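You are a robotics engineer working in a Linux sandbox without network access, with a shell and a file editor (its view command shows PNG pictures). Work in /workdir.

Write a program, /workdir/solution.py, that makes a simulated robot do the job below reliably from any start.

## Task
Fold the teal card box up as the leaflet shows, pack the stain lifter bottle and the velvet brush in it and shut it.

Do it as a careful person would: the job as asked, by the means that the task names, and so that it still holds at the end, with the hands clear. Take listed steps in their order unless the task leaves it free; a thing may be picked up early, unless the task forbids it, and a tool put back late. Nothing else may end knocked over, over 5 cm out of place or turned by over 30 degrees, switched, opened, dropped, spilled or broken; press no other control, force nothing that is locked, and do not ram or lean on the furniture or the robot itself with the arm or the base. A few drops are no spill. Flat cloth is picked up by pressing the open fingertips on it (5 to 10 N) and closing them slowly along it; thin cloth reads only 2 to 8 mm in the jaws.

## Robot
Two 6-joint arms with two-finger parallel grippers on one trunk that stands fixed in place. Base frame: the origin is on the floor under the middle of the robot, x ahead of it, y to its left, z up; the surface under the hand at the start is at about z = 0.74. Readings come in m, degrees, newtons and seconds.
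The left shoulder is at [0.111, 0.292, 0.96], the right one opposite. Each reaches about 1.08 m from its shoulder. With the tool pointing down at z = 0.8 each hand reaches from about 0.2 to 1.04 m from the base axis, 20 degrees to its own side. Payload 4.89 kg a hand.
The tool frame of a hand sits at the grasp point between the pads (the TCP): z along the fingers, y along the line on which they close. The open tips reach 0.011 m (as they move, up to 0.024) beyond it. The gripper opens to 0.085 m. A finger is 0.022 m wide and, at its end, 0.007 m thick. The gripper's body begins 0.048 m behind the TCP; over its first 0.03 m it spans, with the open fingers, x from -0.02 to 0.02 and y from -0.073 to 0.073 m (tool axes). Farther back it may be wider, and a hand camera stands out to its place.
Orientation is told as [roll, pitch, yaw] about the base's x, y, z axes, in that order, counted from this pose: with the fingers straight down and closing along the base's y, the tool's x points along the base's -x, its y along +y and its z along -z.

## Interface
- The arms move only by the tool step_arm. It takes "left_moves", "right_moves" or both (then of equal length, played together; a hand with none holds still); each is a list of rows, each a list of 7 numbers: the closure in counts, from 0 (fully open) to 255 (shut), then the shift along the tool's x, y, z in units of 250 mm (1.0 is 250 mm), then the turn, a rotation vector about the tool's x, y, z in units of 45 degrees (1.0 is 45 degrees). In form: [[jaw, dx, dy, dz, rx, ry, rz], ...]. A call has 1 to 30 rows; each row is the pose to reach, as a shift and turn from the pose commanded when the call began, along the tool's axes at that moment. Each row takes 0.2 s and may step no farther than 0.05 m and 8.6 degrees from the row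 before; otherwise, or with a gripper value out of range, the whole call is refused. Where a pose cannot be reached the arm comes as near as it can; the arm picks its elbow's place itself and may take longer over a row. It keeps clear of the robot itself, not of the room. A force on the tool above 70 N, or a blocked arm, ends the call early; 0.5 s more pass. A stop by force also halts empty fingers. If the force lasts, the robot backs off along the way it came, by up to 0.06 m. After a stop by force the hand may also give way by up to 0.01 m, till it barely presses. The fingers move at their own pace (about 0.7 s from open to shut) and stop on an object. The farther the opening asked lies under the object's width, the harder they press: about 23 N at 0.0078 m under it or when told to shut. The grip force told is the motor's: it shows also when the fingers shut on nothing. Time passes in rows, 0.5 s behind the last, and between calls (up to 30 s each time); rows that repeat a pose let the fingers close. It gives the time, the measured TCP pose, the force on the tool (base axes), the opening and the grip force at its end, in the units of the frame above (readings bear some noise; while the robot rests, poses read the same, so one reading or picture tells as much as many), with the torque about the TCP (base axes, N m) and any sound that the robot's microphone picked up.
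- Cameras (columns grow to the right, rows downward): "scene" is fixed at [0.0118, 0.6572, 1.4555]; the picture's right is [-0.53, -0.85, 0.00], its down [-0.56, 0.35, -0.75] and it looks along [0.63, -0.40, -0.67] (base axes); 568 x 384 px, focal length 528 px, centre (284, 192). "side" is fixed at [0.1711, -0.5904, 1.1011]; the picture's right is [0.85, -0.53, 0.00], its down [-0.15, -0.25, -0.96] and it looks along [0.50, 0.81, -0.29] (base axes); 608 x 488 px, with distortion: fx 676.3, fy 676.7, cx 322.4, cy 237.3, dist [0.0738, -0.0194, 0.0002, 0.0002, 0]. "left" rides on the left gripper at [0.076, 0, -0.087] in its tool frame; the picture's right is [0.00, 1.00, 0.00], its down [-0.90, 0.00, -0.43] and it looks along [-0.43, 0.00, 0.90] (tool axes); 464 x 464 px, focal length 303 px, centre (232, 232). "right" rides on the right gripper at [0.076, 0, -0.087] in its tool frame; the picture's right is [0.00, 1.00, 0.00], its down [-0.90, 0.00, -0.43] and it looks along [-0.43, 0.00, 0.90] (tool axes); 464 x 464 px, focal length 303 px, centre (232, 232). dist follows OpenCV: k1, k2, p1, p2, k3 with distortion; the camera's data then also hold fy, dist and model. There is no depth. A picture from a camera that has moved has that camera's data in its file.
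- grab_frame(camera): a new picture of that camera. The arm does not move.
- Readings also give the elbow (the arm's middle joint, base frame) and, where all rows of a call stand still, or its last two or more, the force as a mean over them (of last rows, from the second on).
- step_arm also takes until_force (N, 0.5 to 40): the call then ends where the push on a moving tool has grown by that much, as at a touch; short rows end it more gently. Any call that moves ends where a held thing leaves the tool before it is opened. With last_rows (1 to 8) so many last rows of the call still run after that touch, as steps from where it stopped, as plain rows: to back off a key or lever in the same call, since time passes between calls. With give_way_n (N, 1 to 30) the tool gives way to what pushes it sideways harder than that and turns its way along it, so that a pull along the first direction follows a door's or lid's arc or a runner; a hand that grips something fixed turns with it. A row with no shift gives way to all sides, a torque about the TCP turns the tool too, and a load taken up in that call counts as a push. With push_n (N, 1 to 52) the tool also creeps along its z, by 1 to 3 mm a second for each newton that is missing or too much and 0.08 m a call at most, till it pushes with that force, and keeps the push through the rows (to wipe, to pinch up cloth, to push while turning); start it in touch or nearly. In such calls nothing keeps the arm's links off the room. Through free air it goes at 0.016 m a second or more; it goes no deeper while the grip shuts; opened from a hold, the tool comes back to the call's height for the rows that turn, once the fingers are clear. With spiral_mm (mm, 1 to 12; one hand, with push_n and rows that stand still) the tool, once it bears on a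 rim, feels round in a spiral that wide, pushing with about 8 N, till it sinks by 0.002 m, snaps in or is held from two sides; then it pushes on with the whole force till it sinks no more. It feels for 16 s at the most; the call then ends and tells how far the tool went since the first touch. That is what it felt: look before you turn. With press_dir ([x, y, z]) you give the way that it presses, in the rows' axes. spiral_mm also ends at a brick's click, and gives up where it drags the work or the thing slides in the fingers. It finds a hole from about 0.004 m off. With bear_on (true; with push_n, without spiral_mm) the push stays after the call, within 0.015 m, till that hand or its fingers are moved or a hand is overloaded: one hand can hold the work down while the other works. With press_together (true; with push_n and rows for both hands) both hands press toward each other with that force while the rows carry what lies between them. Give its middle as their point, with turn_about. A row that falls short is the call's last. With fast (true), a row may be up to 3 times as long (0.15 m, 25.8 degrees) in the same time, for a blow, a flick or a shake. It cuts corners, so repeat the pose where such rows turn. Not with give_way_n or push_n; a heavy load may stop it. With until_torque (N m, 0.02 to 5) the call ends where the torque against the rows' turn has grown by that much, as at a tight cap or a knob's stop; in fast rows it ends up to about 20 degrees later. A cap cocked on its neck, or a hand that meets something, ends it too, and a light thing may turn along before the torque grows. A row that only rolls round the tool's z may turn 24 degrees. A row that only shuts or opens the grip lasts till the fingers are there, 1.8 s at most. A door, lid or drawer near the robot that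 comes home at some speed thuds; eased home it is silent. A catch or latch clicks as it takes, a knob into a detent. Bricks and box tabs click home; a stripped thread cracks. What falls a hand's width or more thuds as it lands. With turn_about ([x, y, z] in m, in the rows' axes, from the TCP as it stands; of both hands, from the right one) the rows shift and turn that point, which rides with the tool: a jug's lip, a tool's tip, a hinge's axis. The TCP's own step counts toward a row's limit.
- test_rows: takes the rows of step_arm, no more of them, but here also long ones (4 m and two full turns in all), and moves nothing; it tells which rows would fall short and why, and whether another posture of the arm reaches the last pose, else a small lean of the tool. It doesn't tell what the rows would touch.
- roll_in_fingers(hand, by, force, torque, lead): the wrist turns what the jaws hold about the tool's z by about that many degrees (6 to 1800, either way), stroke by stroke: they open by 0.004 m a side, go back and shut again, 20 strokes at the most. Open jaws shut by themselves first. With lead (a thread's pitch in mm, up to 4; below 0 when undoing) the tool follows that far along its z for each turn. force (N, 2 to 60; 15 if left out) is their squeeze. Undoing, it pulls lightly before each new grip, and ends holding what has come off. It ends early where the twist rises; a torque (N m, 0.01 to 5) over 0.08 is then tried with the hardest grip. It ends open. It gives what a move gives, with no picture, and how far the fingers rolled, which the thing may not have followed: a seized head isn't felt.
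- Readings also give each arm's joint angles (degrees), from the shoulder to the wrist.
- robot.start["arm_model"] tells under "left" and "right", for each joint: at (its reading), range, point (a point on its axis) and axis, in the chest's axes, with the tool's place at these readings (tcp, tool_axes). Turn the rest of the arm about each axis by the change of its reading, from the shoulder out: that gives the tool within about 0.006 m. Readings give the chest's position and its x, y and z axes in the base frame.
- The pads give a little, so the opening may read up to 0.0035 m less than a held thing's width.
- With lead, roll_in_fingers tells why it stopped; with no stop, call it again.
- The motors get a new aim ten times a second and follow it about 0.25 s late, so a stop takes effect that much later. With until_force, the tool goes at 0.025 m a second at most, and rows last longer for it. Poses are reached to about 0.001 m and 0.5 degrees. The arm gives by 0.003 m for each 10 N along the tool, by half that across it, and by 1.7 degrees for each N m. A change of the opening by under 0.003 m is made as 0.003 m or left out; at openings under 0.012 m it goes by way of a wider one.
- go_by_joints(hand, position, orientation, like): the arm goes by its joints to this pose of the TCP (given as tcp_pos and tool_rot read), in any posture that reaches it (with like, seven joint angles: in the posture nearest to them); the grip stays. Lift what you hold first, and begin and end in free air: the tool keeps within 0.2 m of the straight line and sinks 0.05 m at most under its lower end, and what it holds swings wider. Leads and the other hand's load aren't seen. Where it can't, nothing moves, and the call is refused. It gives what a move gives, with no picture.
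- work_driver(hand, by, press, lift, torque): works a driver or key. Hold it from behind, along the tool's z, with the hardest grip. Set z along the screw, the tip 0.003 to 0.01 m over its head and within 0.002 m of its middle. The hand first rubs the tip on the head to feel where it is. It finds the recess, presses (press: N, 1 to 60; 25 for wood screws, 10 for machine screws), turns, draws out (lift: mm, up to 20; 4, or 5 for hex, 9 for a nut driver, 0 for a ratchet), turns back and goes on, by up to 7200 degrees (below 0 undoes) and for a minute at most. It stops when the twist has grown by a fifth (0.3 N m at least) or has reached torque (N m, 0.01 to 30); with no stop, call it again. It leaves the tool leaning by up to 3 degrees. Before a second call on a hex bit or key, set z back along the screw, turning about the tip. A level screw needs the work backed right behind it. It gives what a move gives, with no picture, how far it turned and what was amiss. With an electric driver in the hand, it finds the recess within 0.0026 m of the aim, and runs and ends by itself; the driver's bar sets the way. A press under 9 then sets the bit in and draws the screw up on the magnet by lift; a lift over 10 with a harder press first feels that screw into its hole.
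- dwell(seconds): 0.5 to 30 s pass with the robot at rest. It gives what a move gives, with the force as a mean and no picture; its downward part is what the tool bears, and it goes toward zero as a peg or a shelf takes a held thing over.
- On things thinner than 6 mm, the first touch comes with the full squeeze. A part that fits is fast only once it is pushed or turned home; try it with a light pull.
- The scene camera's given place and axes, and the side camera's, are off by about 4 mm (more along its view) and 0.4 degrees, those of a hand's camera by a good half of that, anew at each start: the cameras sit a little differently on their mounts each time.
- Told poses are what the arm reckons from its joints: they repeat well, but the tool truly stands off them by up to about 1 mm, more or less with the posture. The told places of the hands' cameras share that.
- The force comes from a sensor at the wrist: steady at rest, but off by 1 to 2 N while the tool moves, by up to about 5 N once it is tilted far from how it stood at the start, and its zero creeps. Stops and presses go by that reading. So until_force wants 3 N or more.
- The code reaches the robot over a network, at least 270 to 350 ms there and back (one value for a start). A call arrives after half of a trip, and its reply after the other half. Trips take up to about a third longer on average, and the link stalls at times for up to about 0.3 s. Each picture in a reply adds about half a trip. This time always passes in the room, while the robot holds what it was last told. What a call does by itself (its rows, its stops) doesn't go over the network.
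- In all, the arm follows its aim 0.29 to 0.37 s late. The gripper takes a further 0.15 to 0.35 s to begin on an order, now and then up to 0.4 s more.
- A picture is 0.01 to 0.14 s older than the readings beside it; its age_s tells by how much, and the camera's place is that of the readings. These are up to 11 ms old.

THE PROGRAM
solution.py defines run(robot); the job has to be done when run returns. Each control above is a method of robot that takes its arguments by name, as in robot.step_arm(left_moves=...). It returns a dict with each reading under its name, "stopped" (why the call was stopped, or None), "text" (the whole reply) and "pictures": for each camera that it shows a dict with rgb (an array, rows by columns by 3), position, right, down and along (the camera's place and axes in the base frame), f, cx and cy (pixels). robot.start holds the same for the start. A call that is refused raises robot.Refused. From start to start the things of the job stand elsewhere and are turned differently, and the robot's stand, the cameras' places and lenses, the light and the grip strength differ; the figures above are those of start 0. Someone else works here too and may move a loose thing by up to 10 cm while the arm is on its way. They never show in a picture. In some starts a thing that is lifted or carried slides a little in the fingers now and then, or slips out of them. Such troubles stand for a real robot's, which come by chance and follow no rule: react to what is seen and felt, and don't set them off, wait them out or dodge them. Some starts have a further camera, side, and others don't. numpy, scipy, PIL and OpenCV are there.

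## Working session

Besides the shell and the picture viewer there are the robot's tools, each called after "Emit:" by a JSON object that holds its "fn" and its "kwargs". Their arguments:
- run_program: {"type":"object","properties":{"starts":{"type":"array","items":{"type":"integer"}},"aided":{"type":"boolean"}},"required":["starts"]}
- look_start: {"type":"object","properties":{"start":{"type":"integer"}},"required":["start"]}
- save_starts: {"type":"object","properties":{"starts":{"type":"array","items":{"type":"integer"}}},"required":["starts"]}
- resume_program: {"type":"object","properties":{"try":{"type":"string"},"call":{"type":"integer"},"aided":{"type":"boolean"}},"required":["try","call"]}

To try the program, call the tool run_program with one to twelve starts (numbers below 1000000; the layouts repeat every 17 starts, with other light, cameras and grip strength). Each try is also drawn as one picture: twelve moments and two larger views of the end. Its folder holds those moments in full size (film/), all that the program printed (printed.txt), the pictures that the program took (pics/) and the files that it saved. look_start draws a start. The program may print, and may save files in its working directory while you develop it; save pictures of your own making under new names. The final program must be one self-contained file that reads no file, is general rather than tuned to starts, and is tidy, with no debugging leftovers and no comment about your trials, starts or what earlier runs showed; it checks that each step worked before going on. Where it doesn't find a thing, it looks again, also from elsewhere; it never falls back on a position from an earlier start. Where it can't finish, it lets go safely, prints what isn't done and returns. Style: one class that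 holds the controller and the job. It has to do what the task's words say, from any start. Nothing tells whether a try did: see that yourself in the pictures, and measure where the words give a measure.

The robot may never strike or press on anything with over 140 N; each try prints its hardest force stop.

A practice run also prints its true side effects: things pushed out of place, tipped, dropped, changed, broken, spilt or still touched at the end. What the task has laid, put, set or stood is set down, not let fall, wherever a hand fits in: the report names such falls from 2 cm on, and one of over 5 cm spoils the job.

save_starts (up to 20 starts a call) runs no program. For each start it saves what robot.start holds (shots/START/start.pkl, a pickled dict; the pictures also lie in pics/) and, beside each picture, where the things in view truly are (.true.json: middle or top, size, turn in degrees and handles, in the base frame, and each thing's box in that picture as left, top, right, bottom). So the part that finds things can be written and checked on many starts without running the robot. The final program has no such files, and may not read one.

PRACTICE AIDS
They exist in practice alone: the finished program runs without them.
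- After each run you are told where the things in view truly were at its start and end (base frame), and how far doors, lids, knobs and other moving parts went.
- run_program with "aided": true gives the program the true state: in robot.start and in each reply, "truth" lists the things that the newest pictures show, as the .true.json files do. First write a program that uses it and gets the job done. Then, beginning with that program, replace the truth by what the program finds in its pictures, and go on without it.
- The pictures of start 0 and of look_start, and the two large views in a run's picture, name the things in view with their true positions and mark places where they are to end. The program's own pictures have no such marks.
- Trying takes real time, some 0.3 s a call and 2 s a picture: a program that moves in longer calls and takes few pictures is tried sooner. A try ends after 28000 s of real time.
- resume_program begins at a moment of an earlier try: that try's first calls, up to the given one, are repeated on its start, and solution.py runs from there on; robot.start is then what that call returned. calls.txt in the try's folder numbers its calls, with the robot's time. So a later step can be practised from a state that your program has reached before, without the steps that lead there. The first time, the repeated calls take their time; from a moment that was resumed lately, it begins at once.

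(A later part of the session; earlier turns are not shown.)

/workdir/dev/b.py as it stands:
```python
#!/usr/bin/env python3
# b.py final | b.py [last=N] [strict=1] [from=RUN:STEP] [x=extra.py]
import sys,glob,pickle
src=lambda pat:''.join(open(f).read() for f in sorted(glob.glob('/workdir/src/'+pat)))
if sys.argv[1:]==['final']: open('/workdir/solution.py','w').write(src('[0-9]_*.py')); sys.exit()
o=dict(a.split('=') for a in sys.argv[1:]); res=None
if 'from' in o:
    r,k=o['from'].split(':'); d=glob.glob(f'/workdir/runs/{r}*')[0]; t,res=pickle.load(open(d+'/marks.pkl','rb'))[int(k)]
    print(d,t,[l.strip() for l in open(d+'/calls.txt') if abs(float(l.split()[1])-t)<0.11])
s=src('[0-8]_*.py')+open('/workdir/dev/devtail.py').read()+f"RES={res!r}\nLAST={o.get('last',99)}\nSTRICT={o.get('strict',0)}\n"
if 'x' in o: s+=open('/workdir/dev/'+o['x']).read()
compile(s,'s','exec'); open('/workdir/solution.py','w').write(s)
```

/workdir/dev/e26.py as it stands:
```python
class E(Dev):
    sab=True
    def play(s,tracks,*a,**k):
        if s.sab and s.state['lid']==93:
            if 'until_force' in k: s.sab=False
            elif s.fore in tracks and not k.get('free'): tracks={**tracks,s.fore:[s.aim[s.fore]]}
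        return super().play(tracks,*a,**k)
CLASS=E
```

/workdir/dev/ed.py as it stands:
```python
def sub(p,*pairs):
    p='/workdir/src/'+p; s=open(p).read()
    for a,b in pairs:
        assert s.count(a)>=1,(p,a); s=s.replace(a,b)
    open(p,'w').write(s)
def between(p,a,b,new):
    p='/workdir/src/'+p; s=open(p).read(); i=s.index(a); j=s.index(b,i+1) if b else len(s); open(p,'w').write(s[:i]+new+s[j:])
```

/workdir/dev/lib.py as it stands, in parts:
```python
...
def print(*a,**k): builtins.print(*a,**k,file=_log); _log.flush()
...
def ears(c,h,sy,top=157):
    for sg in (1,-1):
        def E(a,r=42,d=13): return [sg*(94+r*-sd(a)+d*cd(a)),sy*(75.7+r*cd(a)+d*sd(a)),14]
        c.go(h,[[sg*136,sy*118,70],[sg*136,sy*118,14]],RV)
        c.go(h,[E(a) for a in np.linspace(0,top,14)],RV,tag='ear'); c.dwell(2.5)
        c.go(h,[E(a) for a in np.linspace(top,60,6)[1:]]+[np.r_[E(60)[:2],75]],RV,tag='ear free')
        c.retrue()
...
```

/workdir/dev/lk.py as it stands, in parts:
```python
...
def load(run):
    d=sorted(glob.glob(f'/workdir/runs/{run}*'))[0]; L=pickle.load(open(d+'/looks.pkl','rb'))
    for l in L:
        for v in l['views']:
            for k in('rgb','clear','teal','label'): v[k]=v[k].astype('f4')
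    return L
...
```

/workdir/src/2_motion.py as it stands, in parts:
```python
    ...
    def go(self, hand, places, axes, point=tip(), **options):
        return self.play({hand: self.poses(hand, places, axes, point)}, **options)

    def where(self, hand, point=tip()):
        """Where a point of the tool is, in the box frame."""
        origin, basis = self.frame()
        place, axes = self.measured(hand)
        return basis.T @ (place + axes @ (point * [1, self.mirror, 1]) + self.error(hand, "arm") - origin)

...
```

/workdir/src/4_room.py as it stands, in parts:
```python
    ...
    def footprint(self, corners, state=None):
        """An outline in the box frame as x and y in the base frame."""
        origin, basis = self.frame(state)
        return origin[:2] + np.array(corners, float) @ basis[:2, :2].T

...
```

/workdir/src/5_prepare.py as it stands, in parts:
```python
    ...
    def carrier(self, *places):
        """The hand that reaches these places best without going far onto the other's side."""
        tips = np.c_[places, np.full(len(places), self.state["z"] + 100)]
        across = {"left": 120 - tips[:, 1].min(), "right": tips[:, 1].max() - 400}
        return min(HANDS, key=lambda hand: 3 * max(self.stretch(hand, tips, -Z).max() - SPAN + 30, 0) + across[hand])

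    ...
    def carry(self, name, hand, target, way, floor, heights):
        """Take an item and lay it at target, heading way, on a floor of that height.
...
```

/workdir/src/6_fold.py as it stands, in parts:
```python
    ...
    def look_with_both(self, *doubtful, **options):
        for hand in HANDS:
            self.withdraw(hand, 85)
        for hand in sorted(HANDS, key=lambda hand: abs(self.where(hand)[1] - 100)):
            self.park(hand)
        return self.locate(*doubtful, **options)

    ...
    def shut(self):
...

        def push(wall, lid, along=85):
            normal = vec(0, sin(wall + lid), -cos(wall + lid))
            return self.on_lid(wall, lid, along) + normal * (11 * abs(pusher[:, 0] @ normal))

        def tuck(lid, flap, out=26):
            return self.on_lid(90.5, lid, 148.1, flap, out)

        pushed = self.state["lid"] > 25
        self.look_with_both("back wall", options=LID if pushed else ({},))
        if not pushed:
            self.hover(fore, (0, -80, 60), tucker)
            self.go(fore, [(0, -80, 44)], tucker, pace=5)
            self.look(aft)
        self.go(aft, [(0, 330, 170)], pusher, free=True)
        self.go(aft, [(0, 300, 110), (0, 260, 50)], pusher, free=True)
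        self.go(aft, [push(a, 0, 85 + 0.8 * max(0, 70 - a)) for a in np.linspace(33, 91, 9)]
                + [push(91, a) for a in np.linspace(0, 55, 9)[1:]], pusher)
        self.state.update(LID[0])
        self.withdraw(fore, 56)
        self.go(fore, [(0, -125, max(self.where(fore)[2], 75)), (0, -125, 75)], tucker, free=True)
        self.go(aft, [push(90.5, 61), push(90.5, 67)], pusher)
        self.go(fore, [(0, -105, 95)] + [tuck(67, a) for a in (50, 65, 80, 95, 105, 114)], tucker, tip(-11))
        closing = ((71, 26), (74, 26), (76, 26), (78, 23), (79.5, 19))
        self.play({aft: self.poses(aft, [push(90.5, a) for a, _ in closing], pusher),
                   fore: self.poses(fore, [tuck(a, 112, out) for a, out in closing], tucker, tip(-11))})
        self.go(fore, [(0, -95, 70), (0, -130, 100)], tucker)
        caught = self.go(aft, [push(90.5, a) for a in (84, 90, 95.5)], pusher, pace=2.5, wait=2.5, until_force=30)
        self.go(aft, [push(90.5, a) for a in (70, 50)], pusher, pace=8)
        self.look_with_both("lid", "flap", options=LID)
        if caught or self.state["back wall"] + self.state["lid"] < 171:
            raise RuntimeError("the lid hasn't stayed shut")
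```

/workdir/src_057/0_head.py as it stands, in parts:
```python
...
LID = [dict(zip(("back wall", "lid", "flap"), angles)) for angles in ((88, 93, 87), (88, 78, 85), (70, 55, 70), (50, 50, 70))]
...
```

Emit:
{"fn": "resume_program", "kwargs": {"try": "057_start9544", "call": 308, "aided": true}}

```text
start 9544: the program ran to its end; ended at 873 s after 61 calls; force stops 0; side effects: none; picture: runs/064_start9544/film.png
truly, at the start (base frame, m): teal card box middle [0.617, 0.401, 0.741], turned -170.0 degrees; stain lifter bottle middle [0.717, 0.719, 0.75], turned -94.0 degrees; teal card box inside top [0.617, 0.399, 0.743], turned -170.0 degrees; velvet brush middle [0.732, -0.019, 0.751], turned -27.0 degrees; teal card box right front ear middle [0.485, 0.484, 0.741], turned to -0.0 degrees (shut 90.0, open 0.0); teal card box right side middle [0.503, 0.381, 0.741], turned to 0.0 degrees (shut 90.0, open 0.0); teal card box inner wall middle [0.59, 0.556, 0.741], turned to 0.0 degrees (shut 90.0, open 0.0); teal card box wall top middle [0.595, 0.529, 0.741], turned to -0.0 degrees (shut 90.0, open 0.0); teal card box front wall middle [0.599, 0.502, 0.741], turned to -0.0 degrees (shut 90.0, open 0.0); teal card box right lid wing middle [0.548, 0.181, 0.741], turned to 0.0 degrees (shut 90.0, open 0.0); teal card box right back ear middle [0.521, 0.28, 0.741], turned to 0.0 degrees (shut 90.0, open 0.0); scrap tray middle [0.535, 0.815, 0.755], turned -90.0 degrees; teal card box lid flap middle [0.668, 0.11, 0.741], turned to 0.0 degrees (shut 90.0, open 0.0); teal card box lid middle [0.652, 0.202, 0.741], turned to 0.0 degrees (shut 90.0, open 0.0); teal card box left front ear middle [0.713, 0.524, 0.741], turned to -0.0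 degrees (shut 90.0, open 0.0); teal card box back wall middle [0.635, 0.299, 0.741], turned to -0.0 degrees (shut 90.0, open 0.0)
truly, at the end (base frame, m): teal card box middle [0.62, 0.451, 0.741], turned 179.0 degrees; stain lifter bottle middle [0.652, 0.443, 0.753], turned -91.0 degrees; teal card box inside top [0.62, 0.449, 0.743], turned 179.0 degrees; velvet brush middle [0.585, 0.449, 0.754], turned 89.0 degrees; teal card box lid flap middle [0.617, 0.325, 0.937], turned to 33.9 degrees (shut 90.0, open 0.0); teal card box lid middle [0.617, 0.325, 0.846], turned to 41.9 degrees (shut 90.0, open 0.0); teal card box right lid wing middle [0.53, 0.345, 0.852], turned to 89.7 degrees (shut 90.0, open 0.0); teal card box left lid wing middle [0.704, 0.341, 0.852], turned to 91.1 degrees (shut 90.0, open 0.0); teal card box back wall middle [0.617, 0.353, 0.757], turned to 40.6 degrees (shut 90.0, open 0.0); teal card box right back ear middle [0.553, 0.377, 0.766], turned to 91.9 degrees (shut 90.0, open 0.0); teal card box left back ear middle [0.683, 0.374, 0.766], turned to 91.2 degrees (shut 90.0, open 0.0); teal card box right side middle [0.528, 0.453, 0.766], turned to 89.3 degrees (shut 90.0, open 0.0); teal card box left side middle [0.712, 0.448, 0.766], turned to 89.3 degrees (shut 90.0, open 0.0); teal card box wall top middle [0.622, 0.527, 0.789], turned to 91.2 degrees (shut 90.0, open 0.0); teal card box inner wall middle [0.622, 0.523, 0.766], turned to 87.9 degrees (shut 90.0, open 0.0); teal card box front wall middle [0.622, 0.53, 0.766], turned to 89.4 degrees (shut 90.0, open 0.0)
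truly, parts that move: teal card box right front ear turns from 90 (shut) to 0 (open) degrees: -0 at the start, -0 to -0 on the way, -0 at the end; teal card box right side turns from 90 (shut) to 0 (open) degrees: 0 at the start, 0 to 89.3 on the way, 89.3 at the end; teal card box inner wall turns from 90 (shut) to 0 (open) degrees: 0 at the start, 0 to 87.9 on the way, 87.9 at the end; teal card box wall top turns from 90 (shut) to 0 (open) degrees: -0 at the start, -0 to 91.2 on the way, 91.2 at the end; teal card box front wall turns from 90 (shut) to 0 (open) degrees: -0 at the start, -0 to 89.4 on the way, 89.4 at the end; teal card box right lid wing turns from 90 (shut) to 0 (open) degrees: 0 at the start, 0 to 89.7 on the way, 89.7 at the end; teal card box right back ear turns from 90 (shut) to 0 (open) degrees: 0 at the start, 0 to 93.9 on the way, 91.9 at the end; teal card box lid flap turns from 90 (shut) to 0 (open) degrees: 0 at the start, 0 to 65.7 on the way, 33.9 at the end
Trying to shut the lid: the lid hasn't stayed shut
Trying to shut the lid: the box doesn't look as expected
Trying to shut the lid: the box doesn't look as expected
Trying to shut the lid: the box doesn't look as expected
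Not done: shut the lid
```

```bash
cd /workdir && cat $(dev/L)/log.txt | cut -c1-140 | grep -v "\]   $" | tail -50
```

```text
== 12 shut the lid 740.1 before: [None, None]
L0 err [-0.1  0.1 -0. ] [[161, 164], [119, 123]] bw=37(38) fl=59(66) fbe=96(90)  0.4s
L1 err [-0.3  0.9 -0.2] [[120, 124]] fl=59(66) fbe=96(90)  0.1s
   764.3 B [  1.3  12.3 102. ] f[-0.5  3.2  0.6] bw=90 ld=54  
   768.4 B [ 1.3  3.9 89.7] f[-0.5  2.7  1.1] ld=65  
   771.4 B [ 1.5 -2.3 73.8] f[0.  2.8 1.2] F [  -0.2 -124.2   75.2] f[ 0.9 -0.6 -1.3] ld=78  
   778.1 B [ 1.9 -5.5 60.8] f[-1.8  5.5 15.7] ld=88 fl=1  
   780.8 B [  1.9  16.9 107.1] f[ 0.3  1.3 -0.9] bw=81 ld=61 fl=23 nbe=89 fbe=89  
   790.2 B [  0.6 227.6 204.7] f[-0.2  0.  -0.2] bw=52 ld=52  
L2 err [-0.8  0.6  0.1] [[178, 185], [32, 32]] ld=51(52) fl=66(23) nbe=96(89) fbe=96(88)  0.3s
!! the lid hasn't stayed shut
== 12 shut the lid 797.4 before: [(511, 792.3), (706, 749.1)]
L3 err [-0.9  0.5  0. ] [[184, 188], [34, 34]] bw=54(52) fl=68(23) nbe=96(89) fbe=96(88)  0.4s
   814.6 B [  0.4  11.1 101.3] f[-0.1  3.3  2. ] bw=65 ld=60 bottle@[650. 391. 753.] y-91.0 t0  brush@[583. 398. 754.] y89.0 t0  
   817.1 F [   1.  -125.2   74.8] f[ 1.2 -0.9 -1. ] nbe=90  
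   818.4 B [ 0.3  3.1 89.4] f[1.  3.  2.5] fbe=90 bottle@[650. 407. 753.] y-91.0 t0  brush@[584. 413. 754.] y89.0 t0  
   820.8 F [ -0.5 -68.7  76.1] f[ 0.9 -1.6 -0.5] nbe=92  
   822.7 B [ 1.5 -1.2 78.8] f[0.1 7.9 9.5] F [ -0.5 -75.   53.2] f[ 1.2 -2.5  1.2] fl=60 nbe=94 fbe=92 fW=91 bottle@[651. 417. 753.] y-91.0 
   824.2 F [  -0.6 -130.   100.3] f[ 0.8 -0.6 -1.4] bw=66 fl=37 bottle@[651. 424. 753.] y-92.0 t0  brush@[584. 430. 754.] y89.0 t0  
   829.8 B [ 0.1 -6.6 51.3] f[0.  2.4 1.7] bw=64 nbe=92 fbe=91 bottle@[652. 443. 753.] y-91.0 t0  brush@[585. 449. 754.] y89.0 t0  
   832.5 B [ -0.   16.2 106.7] f[ 0.4  1.3 -0.9] bw=52 ld=52  
   842.6 F [ -0.1   2.4 205. ] f[ 0.3 -0.6 -0.6] bw=41 ld=42 fl=34  
L4 err [ -2.4 102.8   0.5] [[33, 154], [0, 14]] bw=88(41) ld=93(42) fl=87(34)  4.2s
!! the box doesn't look as expected
== 12 shut the lid 851.4 before: [(527, 814.6), (709, 849.5)]
L5 err [ -2.4 102.8   0.5] [[74, 152], [0, 14]] bw=88(41) ld=93(42) fl=87(34)  3.9s
!! the box doesn't look as expected
== 12 shut the lid 862.6 before: [(509, 854.1), (709, 852.7)]
L6 err [ -2.4 102.8   0.5] [[84, 167], [0, 17]] bw=88(41) ld=93(42) fl=87(34)  3.4s
!! the box doesn't look as expected
```

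```bash
cd /workdir && python3 - <<'EOF'
import sys; sys.path.insert(0,'/workdir/dev')
from ed import *
sub('6_fold.py',("""        pushed = self.state["lid"] > 25
        self.look_with_both("back wall", options=LID if pushed else ({},))
        if not pushed:
""","""        self.look_with_both("back wall", options=LID if self.state["lid"] > 25 else ({},))
        if self.state["back wall"] + self.state["lid"] < 140:
"""),("[(0, -105, 95)] + [tuck(67, a) for a in (50, 65, 80, 95, 105, 114)]","[(0, -115, 120)] + [tuck(67, a) for a in (15, 35, 50, 65, 80, 95, 105, 114)]"))
EOF
dev/b.py from=057_start9544:12 x=e26.py
```

```text
/workdir/runs/057_start9544 740.1 ['308 740.1 s step_arm']
```

Emit:
{"fn": "resume_program", "kwargs": {"try": "057_start9544", "call": 308, "aided": true}}

```text
start 9544: the program ran to its end; ended at 881 s after 67 calls; force stops 0; side effects: none; picture: runs/065_start9544/film.png
truly, at the start (base frame, m): teal card box middle [0.617, 0.401, 0.741], turned -170.0 degrees; stain lifter bottle middle [0.717, 0.719, 0.75], turned -94.0 degrees; teal card box inside top [0.617, 0.399, 0.743], turned -170.0 degrees; velvet brush middle [0.732, -0.019, 0.751], turned -27.0 degrees; teal card box right front ear middle [0.485, 0.484, 0.741], turned to -0.0 degrees (shut 90.0, open 0.0); teal card box right side middle [0.503, 0.381, 0.741], turned to 0.0 degrees (shut 90.0, open 0.0); teal card box inner wall middle [0.59, 0.556, 0.741], turned to 0.0 degrees (shut 90.0, open 0.0); teal card box wall top middle [0.595, 0.529, 0.741], turned to -0.0 degrees (shut 90.0, open 0.0); teal card box front wall middle [0.599, 0.502, 0.741], turned to -0.0 degrees (shut 90.0, open 0.0); teal card box right lid wing middle [0.548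, 0.181, 0.741], turned to 0.0 degrees (shut 90.0, open 0.0); teal card box right back ear middle [0.521, 0.28, 0.741], turned to 0.0 degrees (shut 90.0, open 0.0); scrap tray middle [0.535, 0.815, 0.755], turned -90.0 degrees; teal card box lid flap middle [0.668, 0.11, 0.741], turned to 0.0 degrees (shut 90.0, open 0.0); teal card box lid middle [0.652, 0.202, 0.741], turned to 0.0 degrees (shut 90.0, open 0.0); teal card box left front ear middle [0.713, 0.524, 0.741], turned to -0.0 degrees (shut 90.0, open 0.0); teal card box back wall middle [0.635, 0.299, 0.741], turned to -0.0 degrees (shut 90.0, open 0.0)
truly, at the end (base frame, m): teal card box middle [0.622, 0.446, 0.741], turned 179.0 degrees; stain lifter bottle middle [0.653, 0.44, 0.753], turned -91.0 degrees; teal card box inside top [0.622, 0.444, 0.743], turned 179.0 degrees; velvet brush middle [0.586, 0.443, 0.754], turned 90.0 degrees; teal card box lid flap middle [0.619, 0.323, 0.938], turned to 33.2 degrees (shut 90.0, open 0.0); teal card box lid middle [0.619, 0.322, 0.847], turned to 42.5 degrees (shut 90.0, open 0.0); teal card box right lid wing middle [0.532, 0.342, 0.852], turned to 88.1 degrees (shut 90.0, open 0.0); teal card box left lid wing middle [0.707, 0.338, 0.852], turned to 89.8 degrees (shut 90.0, open 0.0); teal card box back wall middle [0.62, 0.348, 0.757], turned to 41.0 degrees (shut 90.0, open 0.0); teal card box right back ear middle [0.555, 0.372, 0.766], turned to 91.9 degrees (shut 90.0, open 0.0); teal card box left back ear middle [0.685, 0.369, 0.766], turned to 91.1 degrees (shut 90.0, open 0.0); teal card box right side middle [0.53, 0.448, 0.766], turned to 89.3 degrees (shut 90.0, open 0.0); teal card box left side middle [0.714, 0.444, 0.766], turned to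 89.3 degrees (shut 90.0, open 0.0); teal card box wall top middle [0.623, 0.522, 0.79], turned to 90.4 degrees (shut 90.0, open 0.0); teal card box inner wall middle [0.623, 0.518, 0.766], turned to 88.8 degrees (shut 90.0, open 0.0); teal card box front wall middle [0.623, 0.525, 0.766], turned to 89.4 degrees (shut 90.0, open 0.0)
truly, parts that move: teal card box right front ear turns from 90 (shut) to 0 (open) degrees: -0 at the start, -0 to -0 on the way, -0 at the end; teal card box right side turns from 90 (shut) to 0 (open) degrees: 0 at the start, 0 to 89.4 on the way, 89.3 at the end; teal card box inner wall turns from 90 (shut) to 0 (open) degrees: 0 at the start, 0 to 88.8 on the way, 88.8 at the end; teal card box wall top turns from 90 (shut) to 0 (open) degrees: -0 at the start, -0 to 91.2 on the way, 90.4 at the end; teal card box front wall turns from 90 (shut) to 0 (open) degrees: -0 at the start, -0 to 90.7 on the way, 89.4 at the end; teal card box right lid wing turns from 90 (shut) to 0 (open) degrees: 0 at the start, 0 to 89.7 on the way, 88.1 at the end; teal card box right back ear turns from 90 (shut) to 0 (open) degrees: 0 at the start, 0 to 96.3 on the way, 91.9 at the end; teal card box lid flap turns from 90 (shut) to 0 (open) degrees: 0 at the start, 0 to 65.7 on the way, 33.2 at the end
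Trying to shut the lid: the lid hasn't stayed shut
Trying to shut the lid: the box doesn't look as expected
Trying to shut the lid: the box doesn't look as expected
Trying to shut the lid: the box doesn't look as expected
Not done: shut the lid
```

```bash
cd /workdir && cat $(dev/L)/log.txt | cut -c1-140 | grep -v "\]   $" | tail -50
```

```text
== 12 shut the lid 740.1 before: [None, None]
L0 err [-0.2  0.1 -0. ] [[171, 171], [120, 124]] bw=37(38) fl=60(66) fbe=96(90)  0.3s
L1 err [-0.3  1.  -0.2] [[119, 122]] fl=59(66) fbe=96(90)  0.1s
   764.2 B [  1.2  11.4 102.7] f[0.4 2.9 0.7] bw=90 ld=54  
   768.3 B [ 0.6  3.5 89.4] f[1.  2.4 1.9] ld=65  
   771.4 B [ 1.4 -3.  74.4] f[0.9 2.  1.3] F [  -0.1 -124.5   75.7] f[ 1.2 -0.7 -1.4] ld=78  
   778.0 B [ 1.2 -5.7 60.8] f[-2.4  5.7 16.7] ld=88 fl=1  
   780.8 B [  1.4  16.6 107. ] f[ 0.5  1.6 -0.8] bw=81 ld=61 fl=22 nbe=89 fbe=89  
   790.1 B [  0.5 226.7 205.6] f[-0.5 -0.1 -0.3] bw=52 ld=52  
L2 err [-0.6  0.6  0.1] [[172, 173], [27, 27]] ld=51(52) fl=65(22) nbe=96(89) fbe=96(88)  0.6s
!! the lid hasn't stayed shut
== 12 shut the lid 799.3 before: [(511, 740.1), (706, 797.4)]
L3 err [-0.3  1.4  0.1] [[167, 167], [34, 34]] bw=55(52) fl=68(22) nbe=96(89) fbe=96(88)  0.3s
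L4 err [-0.9  3.5  0.1] [[47, 48]] fl=68(22) nbe=96(89) fbe=96(88)  0.1s
   823.2 B [  5.  22. 124.] f[-1.9 33.8 38.5] bw=66 ld=60 nbe=96 fbe=96 bottle@[652. 359. 753.] y-89.0 t0  brush@[585. 363. 754.] y91.0 t0  
   824.6 F [  0.7 -86.1  57.4] f[ 0.6 -1.2 -1.4] wt=90 iw=89 ld=59 nbe=93 nw=88 fbe=92 fW=90 bottle@[651. 390. 753.] y-90.0 t0  brush@[584. 
   827.4 B [ 0.6  3.6 90.7] f[0.6 3.3 3.2]  bottle@[652. 404. 753.] y-90.0 t0  brush@[585. 407. 754.] y90.0 t0  
   832.1 B [ 2.1 -1.1 79.6] f[-0.9  7.7 12. ] F [ -0.7 -74.3  53.2] f[ 1.3 -2.1  0.1] fl=59 nbe=96 fbe=94 bottle@[653. 415. 753.] y-90.0 t0 
   833.6 F [  -0.2 -129.7  100.6] f[ 0.6 -0.5 -1.5] fl=36 nbe=92 fbe=91 bottle@[653. 423. 753.] y-90.0 t0  brush@[585. 426. 754.] y90.0 t0  
   839.1 B [ 0.9 -6.2 52.7] f[-0.9  3.2  2.8]  bottle@[653. 440. 753.] y-91.0 t0  brush@[586. 443. 754.] y90.0 t0  
   841.8 B [  1.1  15.5 106.8] f[ 0.3  1.2 -0.6] bw=52 ld=52  
   852.0 F [ -0.2   0.  206.2] f[ 0.2 -0.7 -0.3] bw=41 ld=42 fl=33  
L5 err [ -4.4 101.3   0.3] [[41, 182], [0, 9]] bw=88(41) ld=93(42) fl=87(33)  3.8s
!! the box doesn't look as expected
== 12 shut the lid 860.5 before: [(510, 852.0), (708, 858.6)]
L6 err [ -4.4 101.3   0.3] [[61, 133], [0, 16]] bw=88(41) ld=93(42) fl=87(33)  2.8s
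!! the box doesn't look as expected
== 12 shut the lid 870.5 before: [(510, 860.5), (708, 861.8)]
L7 err [ -4.4 101.3   0.3] [[90, 166], [0, 7]] bw=88(41) ld=93(42) fl=87(33)  2.9s
!! the box doesn't look as expected
```

```bash
cd /workdir && python3 - <<'EOF'
import sys; sys.path.insert(0,'/workdir/dev')
from ed import *
sub('6_fold.py',("""        self.go(aft, [push(a, 0, 85 + 0.8 * max(0, 70 - a)) for a in np.linspace(33, 91, 9)]
                + [push(91, a) for a in np.linspace(0, 55, 9)[1:]], pusher)
""","""        if self.state["lid"] < 25:
            path = [push(a, 0, 85 + 0.8 * max(0, 70 - a)) for a in np.linspace(33, 91, 9)]
            path += [push(91, a) for a in np.linspace(0, 55, 9)[1:]]
        else:  # The lid is creased already, so the back wall goes first, or the wings would jam on the ears.
            path = [push(a, 0, -12) for a in np.linspace(35, 92, 7)]
            path += [push(92, a, along) for a, along in ((0, 0), (25, 3), (48, 8), (52, 30), (55, 60), (55, 85))]
        self.go(aft, path, pusher)
"""))
EOF
dev/b.py from=057_start9544:12 x=e26.py
```

```text
/workdir/runs/057_start9544 740.1 ['308 740.1 s step_arm']
```

Emit:
{"fn": "resume_program", "kwargs": {"try": "057_start9544", "call": 308, "aided": true}}

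```text
start 9544: the program ran to its end; ended at 973 s after 109 calls; force stops 0; side effects: none; picture: runs/066_start9544/film.png
truly, at the start (base frame, m): teal card box middle [0.617, 0.401, 0.741], turned -170.0 degrees; stain lifter bottle middle [0.717, 0.719, 0.75], turned -94.0 degrees; teal card box inside top [0.617, 0.399, 0.743], turned -170.0 degrees; velvet brush middle [0.732, -0.019, 0.751], turned -27.0 degrees; teal card box right front ear middle [0.485, 0.484, 0.741], turned to -0.0 degrees (shut 90.0, open 0.0); teal card box right side middle [0.503, 0.381, 0.741], turned to 0.0 degrees (shut 90.0, open 0.0); teal card box inner wall middle [0.59, 0.556, 0.741], turned to 0.0 degrees (shut 90.0, open 0.0); teal card box wall top middle [0.595, 0.529, 0.741], turned to -0.0 degrees (shut 90.0, open 0.0); teal card box front wall middle [0.599, 0.502, 0.741], turned to -0.0 degrees (shut 90.0, open 0.0); teal card box right lid wing middle [0.548, 0.181, 0.741], turned to 0.0 degrees (shut 90.0, open 0.0); teal card box right back ear middle [0.521, 0.28, 0.741], turned to 0.0 degrees (shut 90.0, open 0.0); scrap tray middle [0.535, 0.815, 0.755], turned -90.0 degrees; teal card box lid flap middle [0.668, 0.11, 0.741], turned to 0.0 degrees (shut 90.0, open 0.0); teal card box lid middle [0.652, 0.202, 0.741], turned to 0.0 degrees (shut 90.0, open 0.0); teal card box left front ear middle [0.713, 0.524, 0.741], turned to -0.0 degrees (shut 90.0, open 0.0); teal card box back wall middle [0.635, 0.299, 0.741], turned to -0.0 degrees (shut 90.0, open 0.0)
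truly, at the end (base frame, m): teal card box middle [0.617, 0.325, 0.741], turned 180.0 degrees; stain lifter bottle middle [0.649, 0.321, 0.753], turned -90.0 degrees; teal card box inside top [0.617, 0.323, 0.743], turned 180.0 degrees; velvet brush middle [0.583, 0.326, 0.754], turned 90.0 degrees; teal card box lid flap middle [0.617, 0.272, 0.937], turned to 18.6 degrees (shut 90.0, open 0.0); teal card box lid middle [0.617, 0.239, 0.85], turned to 55.1 degrees (shut 90.0, open 0.0); teal card box right lid wing middle [0.53, 0.257, 0.848], turned to 89.6 degrees (shut 90.0, open 0.0); teal card box left lid wing middle [0.704, 0.257, 0.848], turned to 91.5 degrees (shut 90.0, open 0.0); teal card box wall top middle [0.618, 0.401, 0.789], turned to 91.3 degrees (shut 90.0, open 0.0); teal card box inner wall middle [0.618, 0.397, 0.766], turned to 87.9 degrees (shut 90.0, open 0.0); teal card box front wall middle [0.618, 0.404, 0.766], turned to 89.4 degrees (shut 90.0, open 0.0); teal card box right side middle [0.526, 0.325, 0.766], turned to 89.3 degrees (shut 90.0, open 0.0); teal card box left side middle [0.709, 0.324, 0.766], turned to 89.3 degrees (shut 90.0, open 0.0); teal card box right back ear middle [0.552, 0.249, 0.766], turned to 88.2 degrees (shut 90.0, open 0.0); teal card box left back ear middle [0.682, 0.248, 0.766], turned to 88.5 degrees (shut 90.0, open 0.0); teal card box back wall middle [0.617, 0.231, 0.761], turned to 52.3 degrees (shut 90.0, open 0.0)
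truly, parts that move: teal card box right front ear turns from 90 (shut) to 0 (open) degrees: -0 at the start, -0 to -0 on the way, -0 at the end; teal card box right side turns from 90 (shut) to 0 (open) degrees: 0 at the start, 0 to 89.4 on the way, 89.3 at the end; teal card box inner wall turns from 90 (shut) to 0 (open) degrees: 0 at the start, 0 to 87.9 on the way, 87.9 at the end; teal card box wall top turns from 90 (shut) to 0 (open) degrees: -0 at the start, -0 to 91.3 on the way, 91.3 at the end; teal card box front wall turns from 90 (shut) to 0 (open) degrees: -0 at the start, -0 to 89.4 on the way, 89.4 at the end; teal card box right lid wing turns from 90 (shut) to 0 (open) degrees: 0 at the start, 0 to 89.7 on the way, 89.6 at the end; teal card box right back ear turns from 90 (shut) to 0 (open) degrees: 0 at the start, 0 to 90.3 on the way, 88.2 at the end; teal card box lid flap turns from 90 (shut) to 0 (open) degrees: 0 at the start, -0.6 to 65.7 on the way, 18.6 at the end
Trying to shut the lid: the lid hasn't stayed shut
Trying to shut the lid: the lid hasn't stayed shut
Trying to shut the lid: the lid hasn't stayed shut
Trying to shut the lid: the lid hasn't stayed shut
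Not done: shut the lid
```

```bash
cd /workdir && cat $(dev/L)/log.txt | cut -c1-140 | grep -v "\]   $" | sed -n '/!!/,$p' | head -30
```

```text
!! the lid hasn't stayed shut
== 12 shut the lid 797.4 before: [(511, 740.1), (707, 795.5)]
L3 err [-0.5  0.9  0. ] [[191, 191], [34, 34]] bw=54(52) fl=68(22) nbe=96(89) fbe=96(88)  0.4s
L4 err [-0.8  1.1  0.1] [[35, 36]] fl=68(22) nbe=96(89) fbe=96(88)  0.1s
   821.2 B [ -0.5   8.5 100.3] f[ 0.1  2.5 -0.3] bw=84 ld=65  
   822.5 F [  0.9 -84.   56.3] f[ 0.5 -1.1 -1.6] ld=66  
   825.3 B [ 0.5  2.7 88.5] f[0.1 1.8 1. ] ld=73  
   828.0 F [ -0.2 -69.3  76.3] f[ 0.9 -2.2 -0.4] bw=86 ld=80 fl=40 bottle@[648. 328. 753.] y-91.0 t0  brush@[582. 333. 754.] y90.0 t0  
   830.0 B [-0.6 -4.  73.2] f[-0.1  1.6 -0.2] F [  0.1 -75.5  52. ] f[ 1.5 -1.1 -0.4] ld=87  
   831.5 F [  -0.1 -130.3  100.4] f[ 0.9 -0.9 -1.4] ld=85 fl=36  
   837.0 B [ 0.2 -7.2 61.2] f[-2.   3.7 16.8] bw=90 ld=89 fl=-1  
   839.7 B [  0.5  15.5 107. ] f[ 0.5  1.8 -0.5] bw=83 ld=65 fl=19  
   847.8 B [  0.5 225.5 204.8] f[-0.2 -0.2  0.1] bw=52 ld=54  
L5 err [-1.1 -2.6 -0. ] [[249, 252], [38, 38]] ld=54(54) fl=66(19) nbe=96(88) fbe=96(88)  0.4s
!! the lid hasn't stayed shut
== 12 shut the lid 855.1 before: [(510, 797.4), (710, 853.2)]
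L6 err [-0.7 -0.2 -0.2] [[215, 223], [37, 37]] wt=99(91) bw=54(52) fl=68(19) nbe=96(88) fbe=96(88)  0.4s
L7 err [-0.7 -0.4 -0.3] [[36, 36]] wt=99(91) fl=68(19) nbe=96(88) fbe=96(88)  0.1s
   879.0 B [  0.1   9.  101.8] f[ 0.5  2.3 -0.4] bw=83 ld=65  
   883.1 B [ 0.4  3.5 89.5] f[-0.4  2.3  0.2] bw=85 ld=73  
   885.8 F [  0.1 -69.6  76.4] f[ 0.5 -2.2 -0.3] bw=86 ld=82 fl=34 bottle@[649. 324. 753.] y-90.0 t0  
   887.8 B [ 0.1 -3.8 74.2] f[ 0.4  1.6 -0.2] F [  0.1 -75.4  52.3] f[ 1.1 -0.4  1.1] ld=90 fl=24  
   889.3 F [  -0.7 -130.5  100. ] f[ 1.  -0.7 -1.4] ld=83 fl=25  
   894.8 B [ 0.2 -6.9 60.9] f[-1.8  2.7 14.2] bw=89 ld=90 fl=-0  
   897.5 B [ -0.2  15.7 108.3] f[-0.1  1.2 -1.4] bw=82 ld=62 fl=19  
   905.6 B [ -0.  226.8 204.9] f[-0.2 -0.1 -0.7] bw=52 ld=55 fW=92  
L8 err [ 0. -0. -0.] [[241, 241], [29, 30]] wt=99(91) ld=53(55) fl=64(19) nbe=96(88) fbe=96(88)  0.3s
!! the lid hasn't stayed shut
== 12 shut the lid 913.6 before: [(511, 905.6), (710, 856.4)]
L9 err [ 0.3  0.5 -0. ] [[223, 223], [36, 36]] wt=100(91) bw=55(52) fl=68(19) nbe=96(88) fbe=96(88)  0.3s
```

```bash
cd /workdir && sed -i 's/tracks={\*\*tracks,s.fore:\[s.aim\[s.fore\]\]}/tracks={**tracks,s.fore:[(p-10*s.frame()[1][:,1],r) for p,r in tracks[s.fore]]}/' dev/e26.py && dev/b.py from=057_start9544:12 x=e26.py
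```

```text
/workdir/runs/057_start9544 740.1 ['308 740.1 s step_arm']
```

Emit:
{"fn": "resume_program", "kwargs": {"try": "057_start9544", "call": 308, "aided": true}}

```text
start 9544: the program ran to its end; ended at 909 s after 79 calls; force stops 0; side effects: none; picture: runs/067_start9544/film.png
truly, at the start (base frame, m): teal card box middle [0.617, 0.401, 0.741], turned -170.0 degrees; stain lifter bottle middle [0.717, 0.719, 0.75], turned -94.0 degrees; teal card box inside top [0.617, 0.399, 0.743], turned -170.0 degrees; velvet brush middle [0.732, -0.019, 0.751], turned -27.0 degrees; teal card box right front ear middle [0.485, 0.484, 0.741], turned to -0.0 degrees (shut 90.0, open 0.0); teal card box right side middle [0.503, 0.381, 0.741], turned to 0.0 degrees (shut 90.0, open 0.0); teal card box inner wall middle [0.59, 0.556, 0.741], turned to 0.0 degrees (shut 90.0, open 0.0); teal card box wall top middle [0.595, 0.529, 0.741], turned to -0.0 degrees (shut 90.0, open 0.0); teal card box front wall middle [0.599, 0.502, 0.741], turned to -0.0 degrees (shut 90.0, open 0.0); teal card box right lid wing middle [0.548, 0.181, 0.741], turned to 0.0 degrees (shut 90.0, open 0.0); teal card box right back ear middle [0.521, 0.28, 0.741], turned to 0.0 degrees (shut 90.0, open 0.0); scrap tray middle [0.535, 0.815, 0.755], turned -90.0 degrees; teal card box lid flap middle [0.668, 0.11, 0.741], turned to 0.0 degrees (shut 90.0, open 0.0); teal card box lid middle [0.652, 0.202, 0.741], turned to 0.0 degrees (shut 90.0, open 0.0); teal card box left front ear middle [0.713, 0.524, 0.741], turned to -0.0 degrees (shut 90.0, open 0.0); teal card box back wall middle [0.635, 0.299, 0.741], turned to -0.0 degrees (shut 90.0, open 0.0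)
truly, at the end (base frame, m): teal card box middle [0.62, 0.391, 0.741], turned 179.0 degrees; stain lifter bottle middle [0.652, 0.402, 0.753], turned -90.0 degrees; teal card box inside top [0.62, 0.39, 0.743], turned 179.0 degrees; velvet brush middle [0.586, 0.406, 0.754], turned 89.0 degrees; teal card box lid middle [0.62, 0.383, 0.797], turned to 87.2 degrees (shut 90.0, open 0.0); teal card box wall top middle [0.621, 0.467, 0.789], turned to 91.8 degrees (shut 90.0, open 0.0); teal card box lid flap middle [0.621, 0.459, 0.785], turned to 90.6 degrees (shut 90.0, open 0.0); teal card box right lid wing middle [0.534, 0.389, 0.779], turned to 91.0 degrees (shut 90.0, open 0.0); teal card box left lid wing middle [0.707, 0.387, 0.779], turned to 91.5 degrees (shut 90.0, open 0.0); teal card box inner wall middle [0.621, 0.463, 0.766], turned to 87.3 degrees (shut 90.0, open 0.0); teal card box front wall middle [0.621, 0.471, 0.766], turned to 89.4 degrees (shut 90.0, open 0.0); teal card box back wall middle [0.619, 0.311, 0.766], turned to 86.9 degrees (shut 90.0, open 0.0); teal card box right side middle [0.529, 0.392, 0.766], turned to 89.7 degrees (shut 90.0, open 0.0); teal card box left side middle [0.712, 0.39, 0.766], turned to 89.5 degrees (shut 90.0, open 0.0); teal card box right back ear middle [0.555, 0.316, 0.766], turned to 89.4 degrees (shut 90.0, open 0.0); teal card box left back ear middle [0.684, 0.315, 0.766], turned to 89.4 degrees (shut 90.0, open 0.0)
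truly, parts that move: teal card box right front ear turns from 90 (shut) to 0 (open) degrees: -0 at the start, -0 to -0 on the way, -0 at the end; teal card box right side turns from 90 (shut) to 0 (open) degrees: 0 at the start, 0 to 89.7 on the way, 89.7 at the end; teal card box inner wall turns from 90 (shut) to 0 (open) degrees: 0 at the start, 0 to 87.9 on the way, 87.3 at the end; teal card box wall top turns from 90 (shut) to 0 (open) degrees: -0 at the start, -0 to 91.9 on the way, 91.8 at the end; teal card box front wall turns from 90 (shut) to 0 (open) degrees: -0 at the start, -0 to 89.8 on the way, 89.4 at the end; teal card box right lid wing turns from 90 (shut) to 0 (open) degrees: 0 at the start, 0 to 91 on the way, 91 at the end; teal card box right back ear turns from 90 (shut) to 0 (open) degrees: 0 at the start, 0 to 92.6 on the way, 89.4 at the end; teal card box lid flap turns from 90 (shut) to 0 (open) degrees: 0 at the start, 0 to 133.2 on the way, 90.6 at the end
Trying to shut the lid: the lid hasn't stayed shut
Trying to shut the lid: the lid hasn't stayed shut
The box is folded, packed and shut.
```

```bash
cd /workdir && cat $(dev/L)/log.txt | cut -c1-140 | grep -v "\]   $" | head -32
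```

```text
== 12 shut the lid 740.1 before: [None, None]
L0 err [-0.2  0.1 -0. ] [[171, 171], [120, 123]] bw=37(38) fl=60(66) fbe=96(90)  0.3s
L1 err [-0.2  1.  -0.2] [[123, 127]] fl=60(66) fbe=96(90)  0.1s
   764.4 B [  1.   11.  102.6] f[1.  2.9 1.4] bw=90 ld=54  
   768.6 B [ 0.7  3.4 89.2] f[0.5 2.5 1.2] ld=66  
   771.5 F [  0.3 -80.1  76.6] f[ 1.1 -3.2 -1.2] fl=94  
   773.4 B [ 1.6 -2.2 79.4] f[-1.6  8.2 10.8] F [ -0.  -85.7  53.2] f[ 0.9 -1.5 -0.3] ld=74 fl=92  
   777.9 B [ 1.5 -4.5 77.5] f[-0.7  2.   0.5] ld=76 fl=68 nbe=92 fbe=92  brush@[582. 350. 754.] y90.0 t0  stopped in row 10 (right hand): th
   780.1 B [ -0.7  14.4 107.4] f[ 0.6  2.1 -1.4] bw=82 ld=59 fl=66  
   788.1 B [ -0.9 225.  207.6] f[-0.4  0.   0. ] bw=50 ld=42  
L2 err [-0.8 -0.5 -0.1] [[198, 199], [36, 36]] wt=98(92) ld=41(42) fl=70(66)  0.5s
!! the lid hasn't stayed shut
== 12 shut the lid 795.5 before: [(511, 740.1), (710, 793.5)]
L3 err [-0.9 -1.3 -0. ] [[197, 198], [34, 36]] bw=48(50)  0.4s
L4 err [-1.5 -2.   0.3] [[48, 48]]   0.1s
   819.1 B [ -0.2   8.9 100.3] f[ 0.5  2.3 -0.5] bw=77 ld=50 bottle@[651. 404. 753.] y-90.0 t0  brush@[584. 409. 754.] y89.0 t0  
   823.3 B [-0.   3.2 90.7] f[0.6 2.3 4.8] bw=79 ld=60  
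   826.0 F [  0.2 -70.   75.6] f[ 2.1 -3.8 -0.8] fl=128  
   827.9 B [ 0.1 -2.6 82.3] f[-2.9  6.2 17.7] F [ -0.3 -76.2  51. ] f[ 1.4 -5.  -3.5] bw=83 ld=65 fl=133 nbe=89 fbe=89  
   829.4 F [  -0.  -130.6   99.7] f[ 0.4 -0.9 -1.4] bw=86 ld=74 fl=74  
   835.0 B [ 0.  -8.1 61.5] f[-2.3  0.7 18.3] bw=89 ld=88 fl=31  
   837.7 B [  0.2  16.  106.6] f[-0.3  1.8 -0.9] bw=84 ld=67 fl=59  
   845.7 B [  0.1 227.2 205.6] f[-0.1  0.1 -0.3] bw=49 ld=50 fl=61  
L5 err [ 0.2  4.1 -0.1] [[181, 197], [13, 15]] fw=83(89) ld=48(50) fl=57(61) nbe=96(89) fbe=96(89)  1.3s
!! the lid hasn't stayed shut
== 12 shut the lid 853.9 before: [(509, 847.9), (711, 852.0)]
L6 err [-0.2  1.5 -0.1] [[199, 199], [37, 37]] wt=99(92) bw=49(49) fl=70(61) nbe=96(89) fbe=96(89)  0.3s
L7 err [-0.7 -0.5 -0.3] [[45, 45]] wt=99(92) fl=70(61) nbe=96(89) fbe=96(89)  0.1s
   878.6 B [ 1.5  9.2 99.9] f[-0.4  2.1 -0.1] bw=84 ld=65 nbe=91 fbe=91  
   879.9 F [ -0.  -81.9  55.9] f[ 1.1 -0.8 -1.4] ld=66 nbe=90 fbe=90  
   882.8 B [ 1.7  2.5 87.8] f[-0.2  1.3  0.7] ld=74  
   885.5 F [ -0.3 -70.2  76.9] f[ 0.7 -4.2 -1.3] fl=96  
```

```bash
cd /workdir && python3 - <<'EOF'
import glob,pickle,sys
for d in sorted(glob.glob('runs/05[47]*'))+glob.glob('runs/067*'):
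    L=pickle.load(open(d+'/looks.pkl','rb'))[-1]; a,t=L['after'],L['true']
    print(round(a['back wall']+a['lid'],1),round(t.get('back wall',0)+t.get('lid',0),1),end=' | ')
sys.path.insert(0,'/workdir/dev')
from ed import *
sub('6_fold.py',("self.go(fore, [(0, -80, 44)], tucker, pace=5)","self.go(fore, [(0, -80, 39)], tucker, pace=5)"))
EOF
```

```text
0.0 0.1 | 184.8 182.4 | 179.4 182.6 | 177.0 182.5 | 176.6 182.6 | 177.3 182.5 | 183.0 182.6 | 177.1 182.5 | 191.4 182.5 | 177.3 182.0 | 189.0 182.6 | 177.2 182.4 | 189.5 182.5 | 177.4 181.8 | 176.7 182.6 | 174.7 182.4 | 177.1 181.8 | 177.1 182.6 | 172.4 174.1 | 
```

```bash
cd /workdir && for d in runs/057* runs/067*; do grep -v "^L" $d/log.txt | grep " B " | tail -6 | awk '{print}' | cut -c1-100 | grep -E "B \[ *-?[0-9.]+ +-[0-9.]+ +[456][0-9]\." | tail -1; done; tail -14 runs/067*/log.txt | cut -c1-130
```

```text
   739.5 B [ 0.6 -6.2 55.9] f[-0.5  1.4 13.9] ld=93 fl=88  
   816.9 B [ 0.2 -6.  55.7] f[-6.7 -0.8 11.1] ld=93 fl=87  
   776.2 B [ 0.1 -6.2 56.1] f[-1.2  2.7 15.3] bw=89 ld=94 fl=86  
   719.4 B [ 0.3 -6.3 56.3] f[-1.5  3.1 11.8] bw=89 ld=93 fl=87 fbe=91  
   815.1 B [ 0.8 -6.4 56.1] f[-0.8  3.6  8.4] ld=92 fl=88  
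   781.3 B [ 0.4 -6.8 56.3] f[-0.1  2.   6.7] ld=93 fl=87  
   725.5 B [ 2.1 -6.9 55.8] f[-3.7  2.9 10.3] ld=93 fl=87  
   787.1 B [ 0.  -7.  55.8] f[-1.4 -0.6  6.3] ld=93 fl=87 nbe=91  
   817.9 B [ 0.4 -6.8 56. ] f[2.1 0.4 6.2] ld=93 fl=87  
   890.5 B [ 1.1 -5.8 56.3] f[ 0.1 -1.3  8.7] bw=90 ld=93 fl=88  
   894.5 B [ 1.8 -7.2 67.4] f[-2.8  3.2 26.8] bw=90 fl=94  brush@[586. 407. 757.] y89.0 t4  
   871.9 B [  1.2 330.2 170.6] f[-0.3  1.2 -0.5]   
   873.6 B [ -1.3 260.4  49.6] f[-0.2  1.6 -0.5]   
   878.6 B [ 1.5  9.2 99.9] f[-0.4  2.1 -0.1] bw=84 ld=65 nbe=91 fbe=91  
   879.9 F [ -0.  -81.9  55.9] f[ 1.1 -0.8 -1.4] ld=66 nbe=90 fbe=90  
   881.5 F [   0.4 -124.9   74.8] f[ 0.3 -0.5 -1.2]   
   882.8 B [ 1.7  2.5 87.8] f[-0.2  1.3  0.7] ld=74  
   885.5 F [ -0.3 -70.2  76.9] f[ 0.7 -4.2 -1.3] fl=96  
   887.5 B [ 1.8 -3.4 72.7] f[-0.5  2.7  1.4] F [  0.  -75.   52.6] f[ 0.6 -0.9 -1. ] bw=87 ld=84 fl=92  
   889.0 F [  -0.4 -130.7  101.1] f[ 0.7 -0.9 -1.6]   
   894.5 B [ 1.8 -7.2 67.4] f[-2.8  3.2 26.8] bw=90 fl=94  brush@[586. 407. 757.] y89.0 t4  
   898.1 B [  1.1  15.5 106.5] f[ 0.7  1.7 -0.9] bw=87 ld=87 fl=91 fW=92  
   906.1 B [  0.5 225.4 204.7] f[-0.6 -0.4 -0.2]   
   908.3 F [  0.7   0.2 205.7] f[ 0.2 -0.9 -0.4]   
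L8 err [-0.5 -1.  -0. ] [[241, 244], [40, 40]] wt=98(92) ld=85(87) fl=87(91) nbe=96(89) fbe=96(89)  0.3s
```

```bash
cd /workdir && python3 - <<'EOF'
import sys
sys.path.insert(0,'/workdir/dev')
from ed import *
sub('6_fold.py',("""        caught = self.go(aft, [push(90.5, a) for a in (84, 90, 95.5)], pusher, pace=2.5, wait=2.5, until_force=30)
""","""        self.go(aft, [push(90.5, a) for a in (84, 90, 95.5)], pusher, pace=2.5, wait=2.5, until_force=30)
        caught = self.where(aft)[2] > 60.5
"""),("< 171:","< 170:"))
EOF
cat > dev/e27.py <<'EOF'
class E(Dev):
    def run(s):
        home=s.items['brush']; t=s.footprint([(10,338)])[0]
        s.carry('brush',s.carrier(t,home[0]),t,s.state['yaw'],0,[70]); s.items['brush']=home; s.routes={}
        super().run()
CLASS=E
EOF
dev/b.py from=057_start9544:6 x=e27.py
```

```text
/workdir/runs/057_start9544 353.1 ['146 353.1 s step_arm']
```

Emit:
{"fn": "resume_program", "kwargs": {"try": "057_start9544", "call": 146, "aided": true}}

```text
start 9544: the program ran to its end; ended at 954 s after 259 calls; force stops 0; side effects: none; picture: runs/068_start9544/film.png
truly, at the start (base frame, m): teal card box middle [0.617, 0.401, 0.741], turned -170.0 degrees; stain lifter bottle middle [0.717, 0.719, 0.75], turned -94.0 degrees; teal card box inside top [0.617, 0.399, 0.743], turned -170.0 degrees; velvet brush middle [0.732, -0.019, 0.751], turned -27.0 degrees; teal card box right front ear middle [0.485, 0.484, 0.741], turned to -0.0 degrees (shut 90.0, open 0.0); teal card box right side middle [0.503, 0.381, 0.741], turned to 0.0 degrees (shut 90.0, open 0.0); teal card box inner wall middle [0.59, 0.556, 0.741], turned to 0.0 degrees (shut 90.0, open 0.0); teal card box wall top middle [0.595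, 0.529, 0.741], turned to -0.0 degrees (shut 90.0, open 0.0); teal card box front wall middle [0.599, 0.502, 0.741], turned to -0.0 degrees (shut 90.0, open 0.0); teal card box right lid wing middle [0.548, 0.181, 0.741], turned to 0.0 degrees (shut 90.0, open 0.0); teal card box right back ear middle [0.521, 0.28, 0.741], turned to 0.0 degrees (shut 90.0, open 0.0); scrap tray middle [0.535, 0.815, 0.755], turned -90.0 degrees; teal card box lid flap middle [0.668, 0.11, 0.741], turned to 0.0 degrees (shut 90.0, open 0.0); teal card box lid middle [0.652, 0.202, 0.741], turned to 0.0 degrees (shut 90.0, open 0.0); teal card box left front ear middle [0.713, 0.524, 0.741], turned to -0.0 degrees (shut 90.0, open 0.0); teal card box back wall middle [0.635, 0.299, 0.741], turned to -0.0 degrees (shut 90.0, open 0.0)
truly, at the end (base frame, m): teal card box middle [0.616, 0.347, 0.741], turned 179.0 degrees; stain lifter bottle middle [0.648, 0.341, 0.753], turned -91.0 degrees; teal card box inside top [0.616, 0.345, 0.743], turned 179.0 degrees; velvet brush middle [0.582, 0.345, 0.754], turned 89.0 degrees; teal card box lid middle [0.616, 0.34, 0.786], turned to 94.8 degrees (shut 90.0, open 0.0); teal card box wall top middle [0.618, 0.423, 0.789], turned to 91.2 degrees (shut 90.0, open 0.0); teal card box inner wall middle [0.618, 0.419, 0.766], turned to 88.0 degrees (shut 90.0, open 0.0); teal card box back wall middle [0.614, 0.267, 0.766], turned to 87.6 degrees (shut 90.0, open 0.0); teal card box lid flap middle [0.617, 0.414, 0.764], turned to 84.9 degrees (shut 90.0, open 0.0); teal card box left lid wing middle [0.702, 0.34, 0.768], turned to 92.6 degrees (shut 90.0, open 0.0); teal card box right lid wing middle [0.529, 0.344, 0.768], turned to 89.3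 degrees (shut 90.0, open 0.0); teal card box front wall middle [0.618, 0.426, 0.766], turned to 89.4 degrees (shut 90.0, open 0.0); teal card box left side middle [0.708, 0.345, 0.766], turned to 89.6 degrees (shut 90.0, open 0.0); teal card box right side middle [0.524, 0.349, 0.766], turned to 89.7 degrees (shut 90.0, open 0.0); teal card box left back ear middle [0.679, 0.269, 0.766], turned to 89.9 degrees (shut 90.0, open 0.0); teal card box right back ear middle [0.549, 0.273, 0.766], turned to 90.2 degrees (shut 90.0, open 0.0)
truly, parts that move: teal card box right front ear turns from 90 (shut) to 0 (open) degrees: -0 at the start, -36 to 158.2 on the way, 89.6 at the end; teal card box right side turns from 90 (shut) to 0 (open) degrees: 0 at the start, 0 to 148.7 on the way, 89.7 at the end; teal card box inner wall turns from 90 (shut) to 0 (open) degrees: 0 at the start, 0 to 103.7 on the way, 88 at the end; teal card box wall top turns from 90 (shut) to 0 (open) degrees: -0 at the start, -0.2 to 97 on the way, 91.2 at the end; teal card box front wall turns from 90 (shut) to 0 (open) degrees: -0 at the start, -0.1 to 91.4 on the way, 89.4 at the end; teal card box right lid wing turns from 90 (shut) to 0 (open) degrees: 0 at the start, 0 to 160.6 on the way, 89.3 at the end; teal card box right back ear turns from 90 (shut) to 0 (open) degrees: 0 at the start, -35.9 to 161.7 on the way, 90.2 at the end; teal card box lid flap turns from 90 (shut) to 0 (open) degrees: 0 at the start, -0.1 to 120.8 on the way, 84.9 at the end
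Trying to fold the lid's wings and flap: something lies under the fingers
The box is folded, packed and shut.
```

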